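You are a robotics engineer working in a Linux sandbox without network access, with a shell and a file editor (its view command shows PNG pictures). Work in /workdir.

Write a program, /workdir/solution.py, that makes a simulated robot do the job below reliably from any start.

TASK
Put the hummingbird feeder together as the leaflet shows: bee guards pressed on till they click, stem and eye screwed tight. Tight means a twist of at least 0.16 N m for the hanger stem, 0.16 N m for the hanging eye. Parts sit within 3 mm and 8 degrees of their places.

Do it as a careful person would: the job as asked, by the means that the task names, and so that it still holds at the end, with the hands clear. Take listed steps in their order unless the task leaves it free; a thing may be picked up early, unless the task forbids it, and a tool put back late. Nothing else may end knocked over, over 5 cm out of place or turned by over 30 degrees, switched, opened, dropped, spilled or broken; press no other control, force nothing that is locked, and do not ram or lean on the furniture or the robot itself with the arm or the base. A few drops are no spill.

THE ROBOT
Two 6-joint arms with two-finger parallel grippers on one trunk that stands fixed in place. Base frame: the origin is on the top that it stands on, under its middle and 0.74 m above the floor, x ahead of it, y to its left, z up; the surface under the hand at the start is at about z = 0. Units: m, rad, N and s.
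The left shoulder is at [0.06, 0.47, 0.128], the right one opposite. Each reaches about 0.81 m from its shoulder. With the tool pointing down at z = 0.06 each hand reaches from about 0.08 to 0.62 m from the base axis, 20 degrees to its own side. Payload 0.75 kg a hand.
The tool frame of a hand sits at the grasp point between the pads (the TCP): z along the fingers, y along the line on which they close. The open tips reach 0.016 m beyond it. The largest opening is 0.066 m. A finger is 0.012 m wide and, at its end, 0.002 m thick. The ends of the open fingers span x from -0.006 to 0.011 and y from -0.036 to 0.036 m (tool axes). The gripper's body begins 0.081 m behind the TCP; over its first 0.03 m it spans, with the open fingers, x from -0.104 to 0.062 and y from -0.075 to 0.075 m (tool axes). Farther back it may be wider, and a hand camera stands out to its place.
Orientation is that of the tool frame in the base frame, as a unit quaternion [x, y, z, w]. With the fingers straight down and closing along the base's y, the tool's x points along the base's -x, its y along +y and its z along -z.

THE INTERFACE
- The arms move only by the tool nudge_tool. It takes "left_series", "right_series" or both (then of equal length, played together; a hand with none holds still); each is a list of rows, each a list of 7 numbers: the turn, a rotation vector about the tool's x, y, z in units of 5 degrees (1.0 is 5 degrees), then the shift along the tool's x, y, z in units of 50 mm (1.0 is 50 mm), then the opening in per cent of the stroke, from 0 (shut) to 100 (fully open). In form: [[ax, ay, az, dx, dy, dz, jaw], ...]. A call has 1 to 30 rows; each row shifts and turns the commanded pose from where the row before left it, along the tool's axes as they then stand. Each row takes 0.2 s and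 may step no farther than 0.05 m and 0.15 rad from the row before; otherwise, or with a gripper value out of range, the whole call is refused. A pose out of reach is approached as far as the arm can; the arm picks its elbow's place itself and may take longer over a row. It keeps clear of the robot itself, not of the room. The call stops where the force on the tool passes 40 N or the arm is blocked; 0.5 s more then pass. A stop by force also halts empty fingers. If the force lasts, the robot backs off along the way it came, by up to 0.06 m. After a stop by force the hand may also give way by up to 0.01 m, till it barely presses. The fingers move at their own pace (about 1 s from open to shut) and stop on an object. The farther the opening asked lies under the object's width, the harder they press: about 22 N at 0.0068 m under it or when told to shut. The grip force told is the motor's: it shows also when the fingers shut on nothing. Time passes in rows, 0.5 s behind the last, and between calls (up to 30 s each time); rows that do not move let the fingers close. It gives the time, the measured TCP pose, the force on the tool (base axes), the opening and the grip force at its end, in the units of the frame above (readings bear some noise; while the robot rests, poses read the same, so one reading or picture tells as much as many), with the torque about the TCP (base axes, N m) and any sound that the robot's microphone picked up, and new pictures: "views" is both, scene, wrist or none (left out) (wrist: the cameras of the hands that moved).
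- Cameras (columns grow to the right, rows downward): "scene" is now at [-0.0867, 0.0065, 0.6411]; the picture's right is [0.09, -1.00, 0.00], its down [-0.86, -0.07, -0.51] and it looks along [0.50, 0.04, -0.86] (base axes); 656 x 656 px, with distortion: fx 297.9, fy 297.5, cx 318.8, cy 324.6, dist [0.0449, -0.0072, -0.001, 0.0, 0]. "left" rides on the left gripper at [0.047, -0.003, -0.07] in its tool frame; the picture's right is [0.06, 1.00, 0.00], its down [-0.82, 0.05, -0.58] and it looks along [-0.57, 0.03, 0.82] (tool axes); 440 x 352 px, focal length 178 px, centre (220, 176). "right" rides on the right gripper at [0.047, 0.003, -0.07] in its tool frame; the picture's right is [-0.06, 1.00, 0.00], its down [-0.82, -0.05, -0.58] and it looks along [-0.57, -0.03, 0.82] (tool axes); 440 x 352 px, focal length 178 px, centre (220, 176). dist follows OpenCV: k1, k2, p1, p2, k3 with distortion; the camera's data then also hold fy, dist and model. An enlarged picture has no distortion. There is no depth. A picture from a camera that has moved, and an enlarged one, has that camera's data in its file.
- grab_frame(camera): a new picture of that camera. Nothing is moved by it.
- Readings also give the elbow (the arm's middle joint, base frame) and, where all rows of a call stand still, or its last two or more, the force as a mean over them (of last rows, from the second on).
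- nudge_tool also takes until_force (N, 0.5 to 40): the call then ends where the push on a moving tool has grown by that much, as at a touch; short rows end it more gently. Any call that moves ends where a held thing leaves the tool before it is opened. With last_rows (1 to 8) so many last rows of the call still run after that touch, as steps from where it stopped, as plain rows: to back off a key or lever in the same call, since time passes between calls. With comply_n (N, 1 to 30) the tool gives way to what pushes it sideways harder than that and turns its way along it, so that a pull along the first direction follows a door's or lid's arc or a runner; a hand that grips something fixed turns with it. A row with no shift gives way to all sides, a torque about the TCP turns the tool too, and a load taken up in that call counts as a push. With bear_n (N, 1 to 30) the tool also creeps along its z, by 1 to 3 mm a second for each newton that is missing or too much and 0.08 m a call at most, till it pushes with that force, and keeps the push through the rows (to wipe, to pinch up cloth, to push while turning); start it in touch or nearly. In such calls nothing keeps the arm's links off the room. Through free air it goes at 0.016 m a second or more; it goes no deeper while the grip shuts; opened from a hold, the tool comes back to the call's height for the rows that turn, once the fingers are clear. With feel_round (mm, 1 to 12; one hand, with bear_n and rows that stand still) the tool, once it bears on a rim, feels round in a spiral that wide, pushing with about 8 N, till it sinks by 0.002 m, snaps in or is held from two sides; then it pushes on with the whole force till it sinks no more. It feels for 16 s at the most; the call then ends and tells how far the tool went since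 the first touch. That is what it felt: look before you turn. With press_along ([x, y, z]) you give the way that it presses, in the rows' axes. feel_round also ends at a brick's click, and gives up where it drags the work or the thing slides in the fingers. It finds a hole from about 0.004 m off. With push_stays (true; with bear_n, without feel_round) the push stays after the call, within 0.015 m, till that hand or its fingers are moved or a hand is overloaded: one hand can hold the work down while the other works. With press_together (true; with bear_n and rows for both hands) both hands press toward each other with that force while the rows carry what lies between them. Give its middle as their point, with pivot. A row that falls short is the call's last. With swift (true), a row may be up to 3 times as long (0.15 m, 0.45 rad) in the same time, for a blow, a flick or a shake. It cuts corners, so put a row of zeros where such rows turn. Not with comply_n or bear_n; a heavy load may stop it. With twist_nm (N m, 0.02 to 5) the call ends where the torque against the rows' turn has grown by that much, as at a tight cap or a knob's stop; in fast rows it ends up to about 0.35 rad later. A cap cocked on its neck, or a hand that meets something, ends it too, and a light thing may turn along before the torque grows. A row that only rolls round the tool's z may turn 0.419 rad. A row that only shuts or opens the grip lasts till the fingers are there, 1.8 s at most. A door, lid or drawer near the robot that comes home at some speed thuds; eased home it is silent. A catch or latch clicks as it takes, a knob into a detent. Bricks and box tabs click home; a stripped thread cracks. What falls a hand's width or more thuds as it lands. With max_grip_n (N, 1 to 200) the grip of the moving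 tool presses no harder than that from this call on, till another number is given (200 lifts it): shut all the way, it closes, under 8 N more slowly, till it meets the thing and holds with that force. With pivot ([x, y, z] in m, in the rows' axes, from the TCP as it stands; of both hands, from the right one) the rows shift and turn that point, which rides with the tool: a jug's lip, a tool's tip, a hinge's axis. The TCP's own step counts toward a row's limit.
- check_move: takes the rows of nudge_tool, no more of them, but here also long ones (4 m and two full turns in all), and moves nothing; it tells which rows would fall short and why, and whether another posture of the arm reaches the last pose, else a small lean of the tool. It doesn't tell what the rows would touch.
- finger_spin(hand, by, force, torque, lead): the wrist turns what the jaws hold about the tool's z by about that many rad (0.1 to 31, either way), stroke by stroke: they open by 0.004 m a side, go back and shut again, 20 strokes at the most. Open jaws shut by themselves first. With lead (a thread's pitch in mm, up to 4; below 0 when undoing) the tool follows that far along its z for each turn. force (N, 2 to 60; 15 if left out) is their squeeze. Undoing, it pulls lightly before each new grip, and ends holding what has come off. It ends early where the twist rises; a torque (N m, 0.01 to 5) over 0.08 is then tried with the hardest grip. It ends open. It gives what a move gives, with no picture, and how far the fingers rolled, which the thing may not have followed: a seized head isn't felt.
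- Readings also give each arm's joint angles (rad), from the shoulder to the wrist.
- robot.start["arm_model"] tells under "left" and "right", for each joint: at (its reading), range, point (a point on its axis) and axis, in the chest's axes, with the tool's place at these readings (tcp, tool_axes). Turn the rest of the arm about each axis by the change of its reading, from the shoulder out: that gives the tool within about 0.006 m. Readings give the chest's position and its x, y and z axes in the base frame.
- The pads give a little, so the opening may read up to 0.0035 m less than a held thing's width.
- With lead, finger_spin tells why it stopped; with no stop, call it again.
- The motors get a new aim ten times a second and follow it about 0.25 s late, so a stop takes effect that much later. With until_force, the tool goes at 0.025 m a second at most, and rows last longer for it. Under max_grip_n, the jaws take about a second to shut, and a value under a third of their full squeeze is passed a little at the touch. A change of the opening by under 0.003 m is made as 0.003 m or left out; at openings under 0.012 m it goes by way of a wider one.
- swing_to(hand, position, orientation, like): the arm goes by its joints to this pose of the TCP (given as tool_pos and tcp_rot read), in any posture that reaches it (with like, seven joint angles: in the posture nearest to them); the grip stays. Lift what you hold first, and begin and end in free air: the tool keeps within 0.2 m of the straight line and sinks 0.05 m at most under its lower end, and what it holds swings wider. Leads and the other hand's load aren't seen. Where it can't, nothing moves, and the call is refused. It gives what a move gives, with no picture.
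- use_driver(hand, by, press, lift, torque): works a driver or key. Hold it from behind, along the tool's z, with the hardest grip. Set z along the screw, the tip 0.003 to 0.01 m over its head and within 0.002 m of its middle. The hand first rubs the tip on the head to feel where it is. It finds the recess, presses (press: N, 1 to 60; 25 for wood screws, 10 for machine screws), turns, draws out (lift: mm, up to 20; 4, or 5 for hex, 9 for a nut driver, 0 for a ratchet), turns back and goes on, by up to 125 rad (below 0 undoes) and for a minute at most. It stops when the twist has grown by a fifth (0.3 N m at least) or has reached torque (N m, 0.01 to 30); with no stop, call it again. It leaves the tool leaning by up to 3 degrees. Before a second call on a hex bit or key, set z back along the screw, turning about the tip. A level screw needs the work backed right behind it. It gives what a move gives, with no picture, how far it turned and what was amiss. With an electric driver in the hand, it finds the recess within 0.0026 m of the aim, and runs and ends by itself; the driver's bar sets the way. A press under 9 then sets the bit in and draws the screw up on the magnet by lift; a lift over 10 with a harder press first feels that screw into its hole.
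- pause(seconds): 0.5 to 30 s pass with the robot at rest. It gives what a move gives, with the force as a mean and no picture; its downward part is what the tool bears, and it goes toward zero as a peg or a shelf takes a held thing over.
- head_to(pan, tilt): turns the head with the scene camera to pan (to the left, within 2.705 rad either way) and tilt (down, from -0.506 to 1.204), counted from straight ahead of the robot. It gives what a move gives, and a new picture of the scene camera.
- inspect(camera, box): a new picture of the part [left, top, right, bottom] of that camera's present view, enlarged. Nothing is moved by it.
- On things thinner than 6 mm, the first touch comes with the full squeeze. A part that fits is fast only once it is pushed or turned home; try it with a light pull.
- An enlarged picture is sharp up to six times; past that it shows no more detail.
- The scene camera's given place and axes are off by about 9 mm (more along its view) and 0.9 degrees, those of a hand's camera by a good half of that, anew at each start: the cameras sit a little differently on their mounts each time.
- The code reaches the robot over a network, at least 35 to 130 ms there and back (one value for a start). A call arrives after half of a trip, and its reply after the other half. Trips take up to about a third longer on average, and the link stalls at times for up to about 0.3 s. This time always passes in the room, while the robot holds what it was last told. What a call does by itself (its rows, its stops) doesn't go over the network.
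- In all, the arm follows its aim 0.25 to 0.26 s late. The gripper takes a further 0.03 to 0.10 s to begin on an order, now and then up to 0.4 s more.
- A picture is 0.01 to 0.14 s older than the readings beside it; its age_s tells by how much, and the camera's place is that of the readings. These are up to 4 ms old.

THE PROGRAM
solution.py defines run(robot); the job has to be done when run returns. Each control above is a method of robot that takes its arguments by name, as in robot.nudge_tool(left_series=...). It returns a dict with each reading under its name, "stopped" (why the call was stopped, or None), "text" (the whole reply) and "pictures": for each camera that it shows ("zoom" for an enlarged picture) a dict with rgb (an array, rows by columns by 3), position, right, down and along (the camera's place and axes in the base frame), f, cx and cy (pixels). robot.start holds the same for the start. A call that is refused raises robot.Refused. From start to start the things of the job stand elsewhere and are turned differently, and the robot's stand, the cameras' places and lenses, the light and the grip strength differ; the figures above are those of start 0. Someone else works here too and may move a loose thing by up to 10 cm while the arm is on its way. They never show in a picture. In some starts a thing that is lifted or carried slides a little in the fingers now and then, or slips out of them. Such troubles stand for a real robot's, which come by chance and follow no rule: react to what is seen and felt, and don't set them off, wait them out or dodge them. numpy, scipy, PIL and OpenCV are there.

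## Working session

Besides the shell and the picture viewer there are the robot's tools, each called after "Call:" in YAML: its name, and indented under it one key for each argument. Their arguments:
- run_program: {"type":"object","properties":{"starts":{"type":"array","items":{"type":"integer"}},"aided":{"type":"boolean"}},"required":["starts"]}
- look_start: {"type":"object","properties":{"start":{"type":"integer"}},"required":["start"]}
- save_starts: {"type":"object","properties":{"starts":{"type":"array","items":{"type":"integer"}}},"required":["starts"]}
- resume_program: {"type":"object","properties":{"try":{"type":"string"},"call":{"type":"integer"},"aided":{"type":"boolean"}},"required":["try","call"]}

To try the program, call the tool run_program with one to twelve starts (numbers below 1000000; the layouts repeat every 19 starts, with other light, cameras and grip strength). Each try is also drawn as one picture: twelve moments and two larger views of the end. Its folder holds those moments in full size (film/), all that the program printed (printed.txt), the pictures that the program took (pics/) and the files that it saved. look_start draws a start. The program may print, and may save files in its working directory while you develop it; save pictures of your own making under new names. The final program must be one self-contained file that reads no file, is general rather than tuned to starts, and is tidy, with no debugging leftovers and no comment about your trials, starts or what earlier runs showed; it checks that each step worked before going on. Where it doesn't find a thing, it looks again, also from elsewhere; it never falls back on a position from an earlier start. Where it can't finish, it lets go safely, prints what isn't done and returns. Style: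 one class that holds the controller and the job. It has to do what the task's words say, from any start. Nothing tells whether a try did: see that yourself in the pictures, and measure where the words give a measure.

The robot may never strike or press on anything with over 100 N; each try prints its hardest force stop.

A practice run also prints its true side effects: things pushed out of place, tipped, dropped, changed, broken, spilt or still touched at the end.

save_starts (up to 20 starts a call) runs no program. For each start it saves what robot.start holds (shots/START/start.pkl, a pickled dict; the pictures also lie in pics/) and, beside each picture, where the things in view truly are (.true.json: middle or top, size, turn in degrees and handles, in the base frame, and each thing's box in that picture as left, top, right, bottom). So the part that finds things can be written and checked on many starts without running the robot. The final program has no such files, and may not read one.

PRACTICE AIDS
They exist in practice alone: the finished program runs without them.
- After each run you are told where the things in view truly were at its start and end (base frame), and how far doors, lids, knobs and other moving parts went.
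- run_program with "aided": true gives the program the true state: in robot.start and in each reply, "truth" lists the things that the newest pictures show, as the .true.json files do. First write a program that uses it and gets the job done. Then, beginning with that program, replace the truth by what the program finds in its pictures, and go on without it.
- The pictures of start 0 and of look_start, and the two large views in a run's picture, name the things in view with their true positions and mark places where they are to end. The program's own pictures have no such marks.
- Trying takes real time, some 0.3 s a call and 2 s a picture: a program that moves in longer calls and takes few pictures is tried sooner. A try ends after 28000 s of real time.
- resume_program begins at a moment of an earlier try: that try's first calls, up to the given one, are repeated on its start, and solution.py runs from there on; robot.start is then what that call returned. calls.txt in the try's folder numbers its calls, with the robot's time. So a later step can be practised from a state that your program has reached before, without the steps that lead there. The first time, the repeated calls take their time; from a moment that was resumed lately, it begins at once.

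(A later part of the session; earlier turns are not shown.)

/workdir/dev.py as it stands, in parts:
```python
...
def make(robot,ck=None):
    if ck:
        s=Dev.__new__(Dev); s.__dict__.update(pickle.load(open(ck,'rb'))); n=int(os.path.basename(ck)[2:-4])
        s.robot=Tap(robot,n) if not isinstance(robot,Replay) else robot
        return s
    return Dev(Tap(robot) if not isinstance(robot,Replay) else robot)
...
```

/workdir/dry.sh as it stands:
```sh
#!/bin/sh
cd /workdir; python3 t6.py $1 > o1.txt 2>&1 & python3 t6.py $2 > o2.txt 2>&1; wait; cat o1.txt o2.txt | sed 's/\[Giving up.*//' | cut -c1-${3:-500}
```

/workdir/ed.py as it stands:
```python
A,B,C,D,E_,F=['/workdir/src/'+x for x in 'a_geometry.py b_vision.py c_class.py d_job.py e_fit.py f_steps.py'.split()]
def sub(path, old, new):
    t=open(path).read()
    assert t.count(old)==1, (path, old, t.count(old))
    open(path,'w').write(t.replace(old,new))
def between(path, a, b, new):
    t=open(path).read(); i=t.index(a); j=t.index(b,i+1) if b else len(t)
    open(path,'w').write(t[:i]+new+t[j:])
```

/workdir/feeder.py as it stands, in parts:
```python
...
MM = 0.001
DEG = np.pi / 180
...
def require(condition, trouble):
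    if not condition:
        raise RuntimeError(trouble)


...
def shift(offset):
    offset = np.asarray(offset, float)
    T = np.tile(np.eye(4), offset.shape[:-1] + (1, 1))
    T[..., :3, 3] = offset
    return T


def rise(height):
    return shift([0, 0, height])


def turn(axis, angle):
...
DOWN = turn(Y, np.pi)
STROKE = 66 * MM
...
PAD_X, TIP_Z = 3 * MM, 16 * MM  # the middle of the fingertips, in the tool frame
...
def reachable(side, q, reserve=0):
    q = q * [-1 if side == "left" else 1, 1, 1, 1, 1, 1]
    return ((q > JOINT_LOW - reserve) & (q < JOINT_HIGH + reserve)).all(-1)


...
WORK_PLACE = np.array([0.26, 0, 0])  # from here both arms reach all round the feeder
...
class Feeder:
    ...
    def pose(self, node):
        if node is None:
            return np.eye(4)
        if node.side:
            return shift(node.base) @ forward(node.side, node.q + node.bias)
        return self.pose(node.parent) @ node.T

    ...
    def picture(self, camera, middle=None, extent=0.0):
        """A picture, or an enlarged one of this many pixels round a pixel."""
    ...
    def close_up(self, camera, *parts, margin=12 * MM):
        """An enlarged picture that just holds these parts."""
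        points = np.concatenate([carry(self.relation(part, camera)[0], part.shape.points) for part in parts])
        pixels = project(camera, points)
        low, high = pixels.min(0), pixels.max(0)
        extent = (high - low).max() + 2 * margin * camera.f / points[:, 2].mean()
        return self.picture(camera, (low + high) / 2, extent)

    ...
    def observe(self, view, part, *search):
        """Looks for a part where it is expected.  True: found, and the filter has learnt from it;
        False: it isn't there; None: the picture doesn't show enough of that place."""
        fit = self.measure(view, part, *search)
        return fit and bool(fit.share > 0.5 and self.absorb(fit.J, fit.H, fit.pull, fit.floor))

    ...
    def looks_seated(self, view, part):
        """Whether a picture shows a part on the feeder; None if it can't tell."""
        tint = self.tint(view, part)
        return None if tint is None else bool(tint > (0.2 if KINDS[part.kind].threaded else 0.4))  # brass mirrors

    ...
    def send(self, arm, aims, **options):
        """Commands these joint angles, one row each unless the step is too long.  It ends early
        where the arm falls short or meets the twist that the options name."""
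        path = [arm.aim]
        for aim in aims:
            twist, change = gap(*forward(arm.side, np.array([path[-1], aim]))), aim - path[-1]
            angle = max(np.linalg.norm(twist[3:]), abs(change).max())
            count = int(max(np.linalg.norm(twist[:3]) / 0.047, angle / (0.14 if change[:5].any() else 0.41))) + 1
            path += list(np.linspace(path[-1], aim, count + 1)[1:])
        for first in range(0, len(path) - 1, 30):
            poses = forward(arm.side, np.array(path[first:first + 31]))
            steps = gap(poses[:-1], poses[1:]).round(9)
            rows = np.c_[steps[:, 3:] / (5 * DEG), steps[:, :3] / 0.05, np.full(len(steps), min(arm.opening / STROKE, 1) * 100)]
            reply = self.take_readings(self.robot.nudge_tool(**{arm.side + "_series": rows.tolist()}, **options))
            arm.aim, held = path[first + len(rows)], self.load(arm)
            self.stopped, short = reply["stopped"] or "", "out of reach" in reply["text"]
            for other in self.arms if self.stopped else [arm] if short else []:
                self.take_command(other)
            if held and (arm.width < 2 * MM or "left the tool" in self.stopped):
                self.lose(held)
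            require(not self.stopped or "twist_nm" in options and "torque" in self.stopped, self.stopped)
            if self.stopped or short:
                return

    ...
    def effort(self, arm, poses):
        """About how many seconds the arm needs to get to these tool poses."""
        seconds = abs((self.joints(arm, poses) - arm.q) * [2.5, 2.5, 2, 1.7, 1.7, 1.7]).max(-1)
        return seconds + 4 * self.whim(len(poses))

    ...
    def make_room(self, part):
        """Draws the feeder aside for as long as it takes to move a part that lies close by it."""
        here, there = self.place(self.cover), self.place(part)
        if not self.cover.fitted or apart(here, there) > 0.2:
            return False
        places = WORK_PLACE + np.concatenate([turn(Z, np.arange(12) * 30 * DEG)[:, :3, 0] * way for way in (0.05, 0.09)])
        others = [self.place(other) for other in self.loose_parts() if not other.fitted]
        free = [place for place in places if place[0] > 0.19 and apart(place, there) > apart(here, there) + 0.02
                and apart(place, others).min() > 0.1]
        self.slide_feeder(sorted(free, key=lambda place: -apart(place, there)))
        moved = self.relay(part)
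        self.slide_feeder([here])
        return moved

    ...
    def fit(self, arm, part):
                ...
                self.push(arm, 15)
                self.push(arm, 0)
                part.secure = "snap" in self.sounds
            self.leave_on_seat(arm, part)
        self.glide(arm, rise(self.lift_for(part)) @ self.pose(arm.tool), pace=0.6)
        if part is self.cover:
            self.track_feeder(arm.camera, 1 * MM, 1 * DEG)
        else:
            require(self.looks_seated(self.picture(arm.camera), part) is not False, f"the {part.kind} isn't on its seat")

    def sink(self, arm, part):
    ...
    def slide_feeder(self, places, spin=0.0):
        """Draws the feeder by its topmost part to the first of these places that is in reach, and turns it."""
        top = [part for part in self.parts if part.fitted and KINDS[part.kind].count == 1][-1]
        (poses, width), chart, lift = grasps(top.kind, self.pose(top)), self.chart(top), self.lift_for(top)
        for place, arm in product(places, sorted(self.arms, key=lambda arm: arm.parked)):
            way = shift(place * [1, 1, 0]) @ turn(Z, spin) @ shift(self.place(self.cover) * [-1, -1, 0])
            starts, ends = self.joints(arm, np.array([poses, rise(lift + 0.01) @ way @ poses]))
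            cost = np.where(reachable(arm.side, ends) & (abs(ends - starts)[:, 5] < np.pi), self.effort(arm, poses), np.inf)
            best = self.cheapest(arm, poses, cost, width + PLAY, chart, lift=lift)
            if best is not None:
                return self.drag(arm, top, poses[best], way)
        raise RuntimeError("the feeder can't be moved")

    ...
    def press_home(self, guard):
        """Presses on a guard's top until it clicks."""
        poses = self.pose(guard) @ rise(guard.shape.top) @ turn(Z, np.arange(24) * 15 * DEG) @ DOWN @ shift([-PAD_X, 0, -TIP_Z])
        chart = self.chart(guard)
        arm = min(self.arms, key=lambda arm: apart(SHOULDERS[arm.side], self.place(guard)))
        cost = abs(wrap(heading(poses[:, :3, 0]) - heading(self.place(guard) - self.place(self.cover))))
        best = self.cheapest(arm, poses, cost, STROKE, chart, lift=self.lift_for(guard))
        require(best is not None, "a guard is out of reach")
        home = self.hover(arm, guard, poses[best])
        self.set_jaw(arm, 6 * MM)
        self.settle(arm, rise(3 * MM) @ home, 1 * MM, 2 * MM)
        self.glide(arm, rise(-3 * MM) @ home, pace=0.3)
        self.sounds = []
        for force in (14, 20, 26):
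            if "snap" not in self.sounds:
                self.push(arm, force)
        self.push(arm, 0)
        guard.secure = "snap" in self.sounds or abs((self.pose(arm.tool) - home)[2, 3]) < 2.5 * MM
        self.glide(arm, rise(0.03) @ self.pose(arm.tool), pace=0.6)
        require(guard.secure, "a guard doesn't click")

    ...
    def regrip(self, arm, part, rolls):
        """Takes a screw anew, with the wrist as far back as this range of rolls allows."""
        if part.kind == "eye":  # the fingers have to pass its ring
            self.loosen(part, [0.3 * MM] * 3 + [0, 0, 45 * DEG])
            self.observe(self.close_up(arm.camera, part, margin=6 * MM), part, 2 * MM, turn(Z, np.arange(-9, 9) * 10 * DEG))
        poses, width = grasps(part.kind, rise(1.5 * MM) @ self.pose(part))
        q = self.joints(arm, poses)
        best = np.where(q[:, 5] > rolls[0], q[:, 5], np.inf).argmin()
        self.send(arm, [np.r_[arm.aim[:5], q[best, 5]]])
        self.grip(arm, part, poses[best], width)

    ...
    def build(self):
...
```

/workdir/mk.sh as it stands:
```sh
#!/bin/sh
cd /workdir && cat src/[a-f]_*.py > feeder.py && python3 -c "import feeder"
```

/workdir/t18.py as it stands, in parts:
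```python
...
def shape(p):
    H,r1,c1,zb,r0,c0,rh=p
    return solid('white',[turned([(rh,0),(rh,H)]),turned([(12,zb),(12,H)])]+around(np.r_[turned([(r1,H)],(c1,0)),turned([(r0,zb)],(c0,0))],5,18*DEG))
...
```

View /workdir/runs/029_start43/film.png

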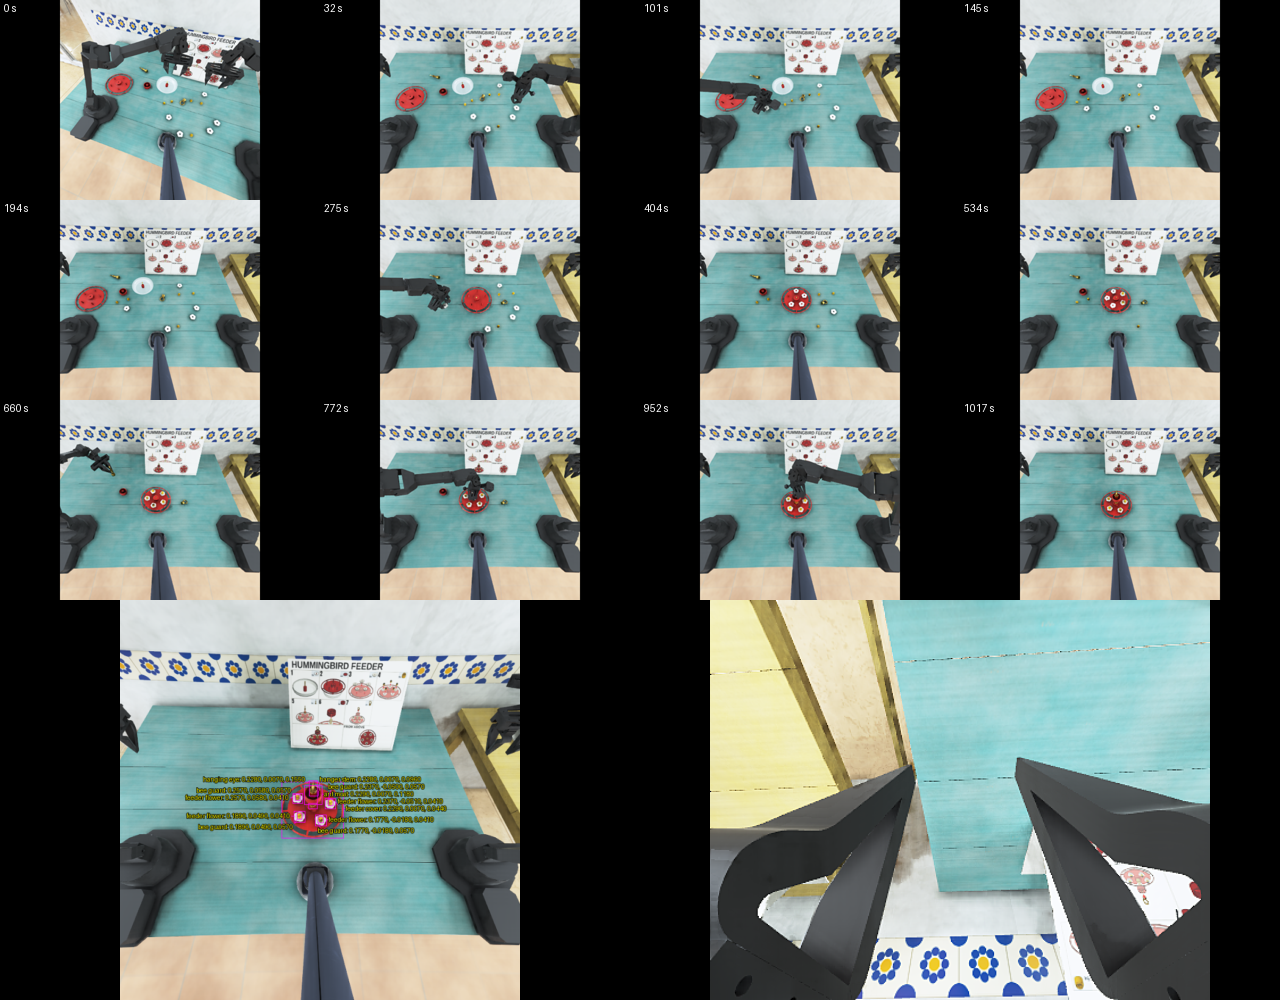

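```bash
cd /workdir && cat src/b_vision.py | sed -n '1,84p;113,233p'
```

```text
# ---------------------------------------------------------------- pictures

def view_of(picture, camera):
    """A picture without distortion, taken by this camera."""
    image, f = picture["rgb"], picture["f"]
    centre = np.array([picture["cx"], picture["cy"]]) - 0.5
    if picture.get("dist") is not None:
        lens = np.array([[f, 0, centre[0]], [0, picture["fy"], centre[1]], [0, 0, 1]])
        plain = np.array([[f, 0, centre[0]], [0, f, centre[1]], [0, 0, 1]])
        image = cv2.undistort(image, lens, np.array(picture["dist"], float), None, plain)
    return Record(image=cv2.GaussianBlur(image.astype(np.float32), (0, 0), 0.7), f=f, centre=centre,
                  size=np.array(image.shape[1::-1]), camera=camera, colours={})


def camera_pose(picture):
    T = shift(picture["position"])
    axes = np.c_[picture["right"], picture["down"], picture["along"]]
    T[:3, :3] = Rotation.from_matrix(axes).as_matrix()
    return T


def project(view, points):
    return points[..., :2] / np.maximum(points[..., 2:], 5 * MM) * view.f + view.centre


def cast(view, T, pixels, height):
    """Where the rays through these pixels of a camera at T meet a level plane."""
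    flat = (pixels - view.centre) / view.f
    rays = np.concatenate([flat, np.ones_like(flat[..., :1])], -1) @ T[:3, :3].T
    return T[:3, 3] + rays * (height - T[2, 3]) / np.minimum(rays[..., 2:], -0.01)


def sample(view, pixels):
    return cv2.remap(view.image, pixels.astype(np.float32), None, cv2.INTER_CUBIC,
                     borderMode=cv2.BORDER_REPLICATE)


def likeness(rgb, colour):
    """From 0 to 1, how well pixels fit a part's colour."""
    if colour == "warm":
        return np.maximum(likeness(rgb, "red"), likeness(rgb, "gold"))
    r, g, b = rgb[..., 0], rgb[..., 1], rgb[..., 2]
    top = np.maximum(np.maximum(r, g), np.maximum(b, 0)) + 10
    if colour == "red":
        score = np.minimum((r - np.maximum(g, b)) / top - 0.25, 0.25 - (g - b) / top) / 0.06
    elif colour == "gold":
        score = np.minimum((np.minimum(r, g) - b) / top - 0.14, 0.45 - (r - g) / top) / 0.04
    else:
        score = np.minimum((np.minimum(np.minimum(r, g), b) / top - 0.8) / 0.03, (top - 120) / 15)
    return 1 / (1 + np.exp(-np.clip(score, -20, 20)))


def colour_map(view, colour):
    if colour not in view.colours:
        view.colours[colour] = likeness(view.image, colour)
    return view.colours[colour]


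def paint(image, corners, value=1):
    """Fills the convex hull of some pixel places."""
    hull = cv2.convexHull(np.round(np.clip(corners, -4000, 4000) * 8).astype(np.int32))
    cv2.fillConvexPoly(image, hull, value, shift=3)


def blank(view):
    return np.zeros(view.size[::-1], np.uint8)


def silhouette(view, shape, T, mask, value=1):
    """Paints a shape at T (camera frame) into a mask."""
    points = carry(T, shape.points)
    pixels = project(view, points)
    for piece in shape.pieces:
        if points[piece, 2].min() > 5 * MM:
            paint(mask, pixels[piece], value)
    return mask


def grown(mask, radius):
    return cv2.dilate(mask, cv2.getStructuringElement(cv2.MORPH_ELLIPSE, (2 * radius + 1,) * 2))




def find_edges(view, at, normal, colour, reach):
    """How far along each normal the part's colour ends, and where such an edge was found."""
    offsets = np.arange(-reach - 3, reach + 3.01, 0.5)
    rgb = sample(view, at[:, None] + normal[:, None] * offsets[:, None])
    slope = np.linalg.norm(rgb[:, 7:-5] - rgb[:, 5:-7], axis=2)
    like = likeness(rgb, colour)
    inside = np.maximum(like[:, 2:-10], like[:, :-12])
    outside = np.minimum(like[:, 10:-2], like[:, 12:])
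    score = slope * inside * (1 - outside) * np.exp(-0.5 * (offsets[6:-6] / reach) ** 2)
    score = score[:, 1:-1] * (slope[:, 1:-1] >= np.maximum(slope[:, :-2], slope[:, 2:]))
    i, k = np.arange(len(at)), score.argmax(1)
    before, peak, after = slope[i, k], slope[i, k + 1], slope[i, k + 2]
    fine = 0.25 * (before - after) / np.minimum(before - 2 * peak + after, -1e-6)
    return offsets[k + 7] + fine, score[i, k] > 4


def fit_outline(view, shape, start, expected, doubt, hidden):
    """Fits a shape's outline to a picture.  Gives the share of the outline that was found, how surprising
    its pose is, and the information matrix and vector about the twist from the expected pose."""
    scale = view.f / carry(start, shape.middle[None])[0, 2]
    prior = np.zeros((7, 7))
    prior[:6, :6] = np.linalg.inv(doubt)
    prior[6, 6] = 1 / (0.2 + 0.04 * MM * scale) ** 2  # a seventh unknown: edges that all lie too far out
    T, swell = start, 0.0
    for reach in (3 + MM * scale, 2.5 + 0.4 * MM * scale, 3, 2):
        on_shape, at, normal, trust = outline(view, shape, T, hidden)
        total = len(at)
        if total < 10:
            return Record(total=total, share=0, surprise=0)
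        offset, found = find_edges(view, at, normal, shape.colour, reach)
        on_shape, normal, trust = on_shape[found], normal[found], trust[found]
        edge = at[found] + normal * offset[found, None]
        for _ in range(3):
            points = carry(T, on_shape)
            error = ((project(view, points) - edge) * normal).sum(1) + swell
            slope = np.c_[normal, -(normal * points[:, :2]).sum(1) / points[:, 2]]
            slope = (slope * view.f / points[:, 2:]) @ T[:3, :3]
            J = np.c_[slope, np.cross(on_shape, slope), np.ones(len(error))]
            weight = 1.3 * trust / (1 + (error / (0.4 * reach)) ** 2) ** 2
            H, now = J.T @ (J * weight[:, None]), np.r_[gap(expected, T), swell]
            pull = H @ now - J.T @ (weight * error)
            change = np.linalg.solve(H + prior, pull) - now
            T, swell = T @ step(change[:6]), swell + change[6]
    link, moved = H[:6, 6] / (H[6, 6] + prior[6, 6]), gap(expected, T)
    return Record(total=total, share=(abs(error) < 0.8 + 0.15 * MM * scale).sum() / total,
                  surprise=moved @ prior[:6, :6] @ moved,
                  H=H[:6, :6] - np.outer(link, H[6, :6]), pull=pull[:6] - link * pull[6])


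def match_silhouette(view, shape, poses, window, hidden):
    """The best score and pose among these poses (camera frame), shifted by up to window pixels."""
    evidence = np.where(hidden, 0, 2 * colour_map(view, shape.colour) - 1).astype(np.float32)
    square = np.ones((7, 7), np.uint8)
    best = -1.0, poses[0]
    for T in poses:
        pixels = project(view, carry(T, shape.points))
        low, high = np.maximum(pixels.min(0), 0), np.minimum(pixels.max(0), view.size)
        if (high - low).min() < 3:
            continue
        cell = max(1, (high - low).max() / (160 if shape.radius > 0.06 else 56))
        corner, margin = low - 4 * cell, int(np.ceil(window / cell))
        size = np.ceil((high - low) / cell + 8).astype(int)
        mask = np.zeros(size[::-1], np.uint8)
        for piece in shape.pieces:
            paint(mask, (pixels[piece] - corner) / cell)
        inner, outer = mask - 0.8 * cv2.erode(mask, square), cv2.dilate(mask, square) - mask
        template = (inner / max(inner.sum(), 1) - outer / max(outer.sum(), 1)) / 2
        area = cv2.warpAffine(evidence, np.c_[np.eye(2) * cell, corner - margin * cell],
                              tuple(size + 2 * margin), flags=cv2.INTER_LINEAR | cv2.WARP_INVERSE_MAP)
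        _, score, _, at = cv2.minMaxLoc(cv2.matchTemplate(area, template.astype(np.float32), cv2.TM_CCORR))
        if score > best[0]:
            depth = carry(T, shape.middle[None])[0, 2]
            best = score, shift(np.r_[(np.array(at) - margin) * cell * depth / view.f, 0]) @ T
    return best


# ---------------------------------------------------------------- the map of the table

CELL = 2.5 * MM
MAP_CORNER = np.array([-0.3, -0.9])
MAP_PLACES = np.stack(np.meshgrid(MAP_CORNER[0] + CELL * np.arange(480),
                                  MAP_CORNER[1] + CELL * np.arange(720)), -1)


def look_up(chart, points):
    cells = ((points[..., :2] - MAP_CORNER) / CELL + 0.5).astype(int)
    return chart[np.clip(cells[..., 1], 0, chart.shape[0] - 1), np.clip(cells[..., 0], 0, chart.shape[1] - 1)]


def robot_heights():
    """The camera's pole and the bases of the arms."""
    heights = np.zeros(MAP_PLACES.shape[:2], np.float32)
    for radius, height in ((0.054, 0.015), (0.04, 0.05), (0.024, 1.0)):
        heights[apart(MAP_PLACES, (0, 0)) < radius] = height
    for shoulder in SHOULDERS.values():
        offset = MAP_PLACES - shoulder[:2]
        heights[(offset[..., 0] < 0) & (abs(offset[..., 1]) < 0.06)] = 0.09
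        for radius, height in ((0.108, 0.025), (0.075, 0.08), (0.06, 0.19)):
            heights = np.maximum(heights, np.float32(height) * (apart(MAP_PLACES, shoulder) < radius))
    return heights


def leaflet_heights(view, T):
    """The leaflet, which leans back from a straight edge, and the wall behind it."""
    places = np.concatenate([MAP_PLACES, np.zeros_like(MAP_PLACES[..., :1])], -1)
    rgb = sample(view, project(view, carry(inverse(T), places)))
    hue = rgb / (rgb.sum(-1, keepdims=True) + 1) - 1 / 3
    x, y = MAP_PLACES[..., 0], MAP_PLACES[..., 1]
    table = np.median(hue[(x > 0.08) & (x < 0.4) & (abs(y) < 0.35)], 0)
    other = (hue @ table < 0.4 * table @ table) & (x > 0.3) & (abs(y) < 0.62)
    other = cv2.morphologyEx(other.astype(np.uint8), cv2.MORPH_OPEN, np.ones((9, 9), np.uint8))
    other[:, -1] = 1
    labels = cv2.connectedComponents(other)[1]
    front = x[0, (labels == labels[0, -1]).argmax(1)]
    lines = np.arange(0.3, 0.67, CELL)[:, None, None] + np.arange(-0.25, 0.25, 0.01)[:, None] * (y[:, 0] + 0.2)
    lines = lines.reshape(-1, len(front))
    line = lines[(abs(lines - front) < 4 * MM).sum(1).argmax()]  # what lies before it are parts
    edge = cv2.erode(np.maximum(front, line).astype(np.float32)[:, None], np.ones((13, 1), np.uint8))
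    return np.where(x > edge, np.minimum(0.02 + 4.5 * (x - edge), 0.3), 0).astype(np.float32)
```

```bash
cd /workdir && cat > lint.py <<'E'
import ast,collections,re
src=open('feeder.py').read(); t=ast.parse(src)
words=collections.Counter(re.findall(r'[A-Za-z_]\w*',src))
for n in ast.walk(t):
    if isinstance(n,ast.FunctionDef):
        loads={x.id for x in ast.walk(n) if isinstance(x,ast.Name) and isinstance(x.ctx,ast.Load)}
        stores={x.id for x in ast.walk(n) if isinstance(x,ast.Name) and isinstance(x.ctx,ast.Store)}|{a.arg for a in n.args.args}
        un=stores-loads-{'_','self'}
        if un and n.name!='kind_of_part': print('unused in',n.name,un)
        if words[n.name]<2: print('never called',n.name)
for n in t.body:
    if isinstance(n,ast.Assign):
        for x in ast.walk(n.targets[0]):
            if isinstance(x,ast.Name) and words[x.id]<2: print('unused const',x.id)
for i,l in enumerate(src.split('\n'),1):
    if len(l)>120: print(i,len(l),l.strip()[:70])
print(len(src.split('\n')),'lines')
E
python3 lint.py; ./dry.sh 0,1,2,3,4,5,6,7,8,9 10,11,12,13,14,15,16,17,18 230
```

```text
never called __init__
1032 128 rows = np.c_[steps[:, 3:] / (5 * DEG), steps[:, :3] / 0.05, np.full(le
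1361 121 places = WORK_PLACE + np.concatenate([turn(Z, np.arange(12) * 30 * DEG
1492 121 require(self.looks_seated(self.picture(arm.camera), part) is not False
1532 124 cost = np.where(reachable(arm.side, ends) & (abs(ends - starts)[:, 5] 
1550 128 poses = self.pose(guard) @ rise(guard.shape.top) @ turn(Z, np.arange(2
1586 124 self.observe(self.close_up(arm.camera, part, margin=6 * MM), part, 2 *
1798 lines
0 15s dishl flowerr flowerr steml rolls2.7 slide moatl eyer rolls5.5
1 17s flowerl guardl moatr eyer_104 dishl steml_96 steml rolls2.5 slide eyer rolls5.5
2 12s flowerl guardl guardr dishl flowerl steml rolls2.6 slide eyel rolls5.5
3 12s flowerl guardl guardl dishl flowerr guardr steml_96 steml rolls2.4 slide moatl eyer rolls5.5
4 12s guardr guardr moatr dishl flowerl steml rolls2.7 slide eyer rolls5.5
5 14s flowerr flowerr guardr guardr guardr eyel dishl guardr steml rolls2.6 slide rolls5.5
6 15s flowerl flowerl flowerr dishl guardl steml_96 steml rolls2.5 slide eyel rolls5.5
7 18s flowerr flowerr guardl guardl dishl steml_96 steml rolls2.5 slide moatl eyer rolls5.5
8 16s moatl dishl stemr rolls2.5 slide eyel_104 eyel rolls5.5
9 15s flowerl dishl steml rolls2.5 slide moatr eyel rolls5.5
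10 17s guardr stemr_96 eyer_104 dishl flowerr stemr rolls2.9 slide moatr eyer_104 eyer rolls5.5
11 14s flowerl guardl dishr guardr steml_96 steml rolls2.3 slide eyer_104 eyer rolls5.5
12 10s guardr dishr flowerl stemr rolls2.4 slide eyer rolls5.5
13 13s flowerr flowerr guardr moatl dishl guardr guardl steml_96 steml rolls2.3 slide eyel rolls5.5
14 12s flowerr moatr dishl flowerr guardr steml_96 steml rolls2.4 slide eyel_104 eyel rolls5.5
15 12s flowerl flowerl guardr moatr dishl steml_96 steml rolls2.2 slide eyel rolls5.5
16 15s flowerl stemr eyer dishl flowerr guardr rolls2.2 slide moatl rolls5.5
17 17s flowerl guardr guardr dishr guardl steml rolls2.5 slide eyel rolls5.5
18 15s flowerr guardr guardr dishl stemr rolls2.4 slide eyer rolls5.5
```

```bash
cd /workdir && cat > e1.py <<'E'
from ed import *
sub(C,"""            rows = np.c_[steps[:, 3:] / (5 * DEG), steps[:, :3] / 0.05, np.full(len(steps), min(arm.opening / STROKE, 1) * 100)]
""","""            jaw = np.full(len(steps), min(arm.opening / STROKE, 1) * 100)
            rows = np.c_[steps[:, 3:] / (5 * DEG), steps[:, :3] / 0.05, jaw]
""")
sub(D,"""        places = WORK_PLACE + np.concatenate([turn(Z, np.arange(12) * 30 * DEG)[:, :3, 0] * way for way in (0.05, 0.09)])
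""","""        directions = turn(Z, np.arange(12) * 30 * DEG)[:, :3, 0]
        places = WORK_PLACE + np.r_[0.05 * directions, 0.09 * directions]
""")
sub(E_,"""            require(self.looks_seated(self.picture(arm.camera), part) is not False, f"the {part.kind} isn't on its seat")
""","""            seated = self.looks_seated(self.picture(arm.camera), part)
            require(seated is not False, f"the {part.kind} isn't on its seat")
""")
sub(E_,"""            cost = np.where(reachable(arm.side, ends) & (abs(ends - starts)[:, 5] < np.pi), self.effort(arm, poses), np.inf)
""","""            possible = reachable(arm.side, ends) & (abs(ends - starts)[:, 5] < np.pi)
            cost = np.where(possible, self.effort(arm, poses), np.inf)
""")
sub(E_,"""        poses = self.pose(guard) @ rise(guard.shape.top) @ turn(Z, np.arange(24) * 15 * DEG) @ DOWN @ shift([-PAD_X, 0, -TIP_Z])
        chart = self.chart(guard)
""","""        top, chart = self.pose(guard) @ rise(guard.shape.top), self.chart(guard)
        poses = top @ turn(Z, np.arange(24) * 15 * DEG) @ DOWN @ shift([-PAD_X, 0, -TIP_Z])
""")
sub(E_,"""            self.observe(self.close_up(arm.camera, part, margin=6 * MM), part, 2 * MM, turn(Z, np.arange(-9, 9) * 10 * DEG))
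""","""            view = self.close_up(arm.camera, part, margin=6 * MM)
            self.observe(view, part, 2 * MM, turn(Z, np.arange(-9, 9) * 10 * DEG))
""")
E
python3 e1.py && ./mk.sh && python3 lint.py && cp feeder.py scratch/feeder031.py && cat > solution.py <<'E'
import sys; sys.path.insert(0,'/workdir')
from dev import *
def run(robot):
    F.TRIES=6; make(robot).build()
E
```

```text
never called __init__
1803 lines
```

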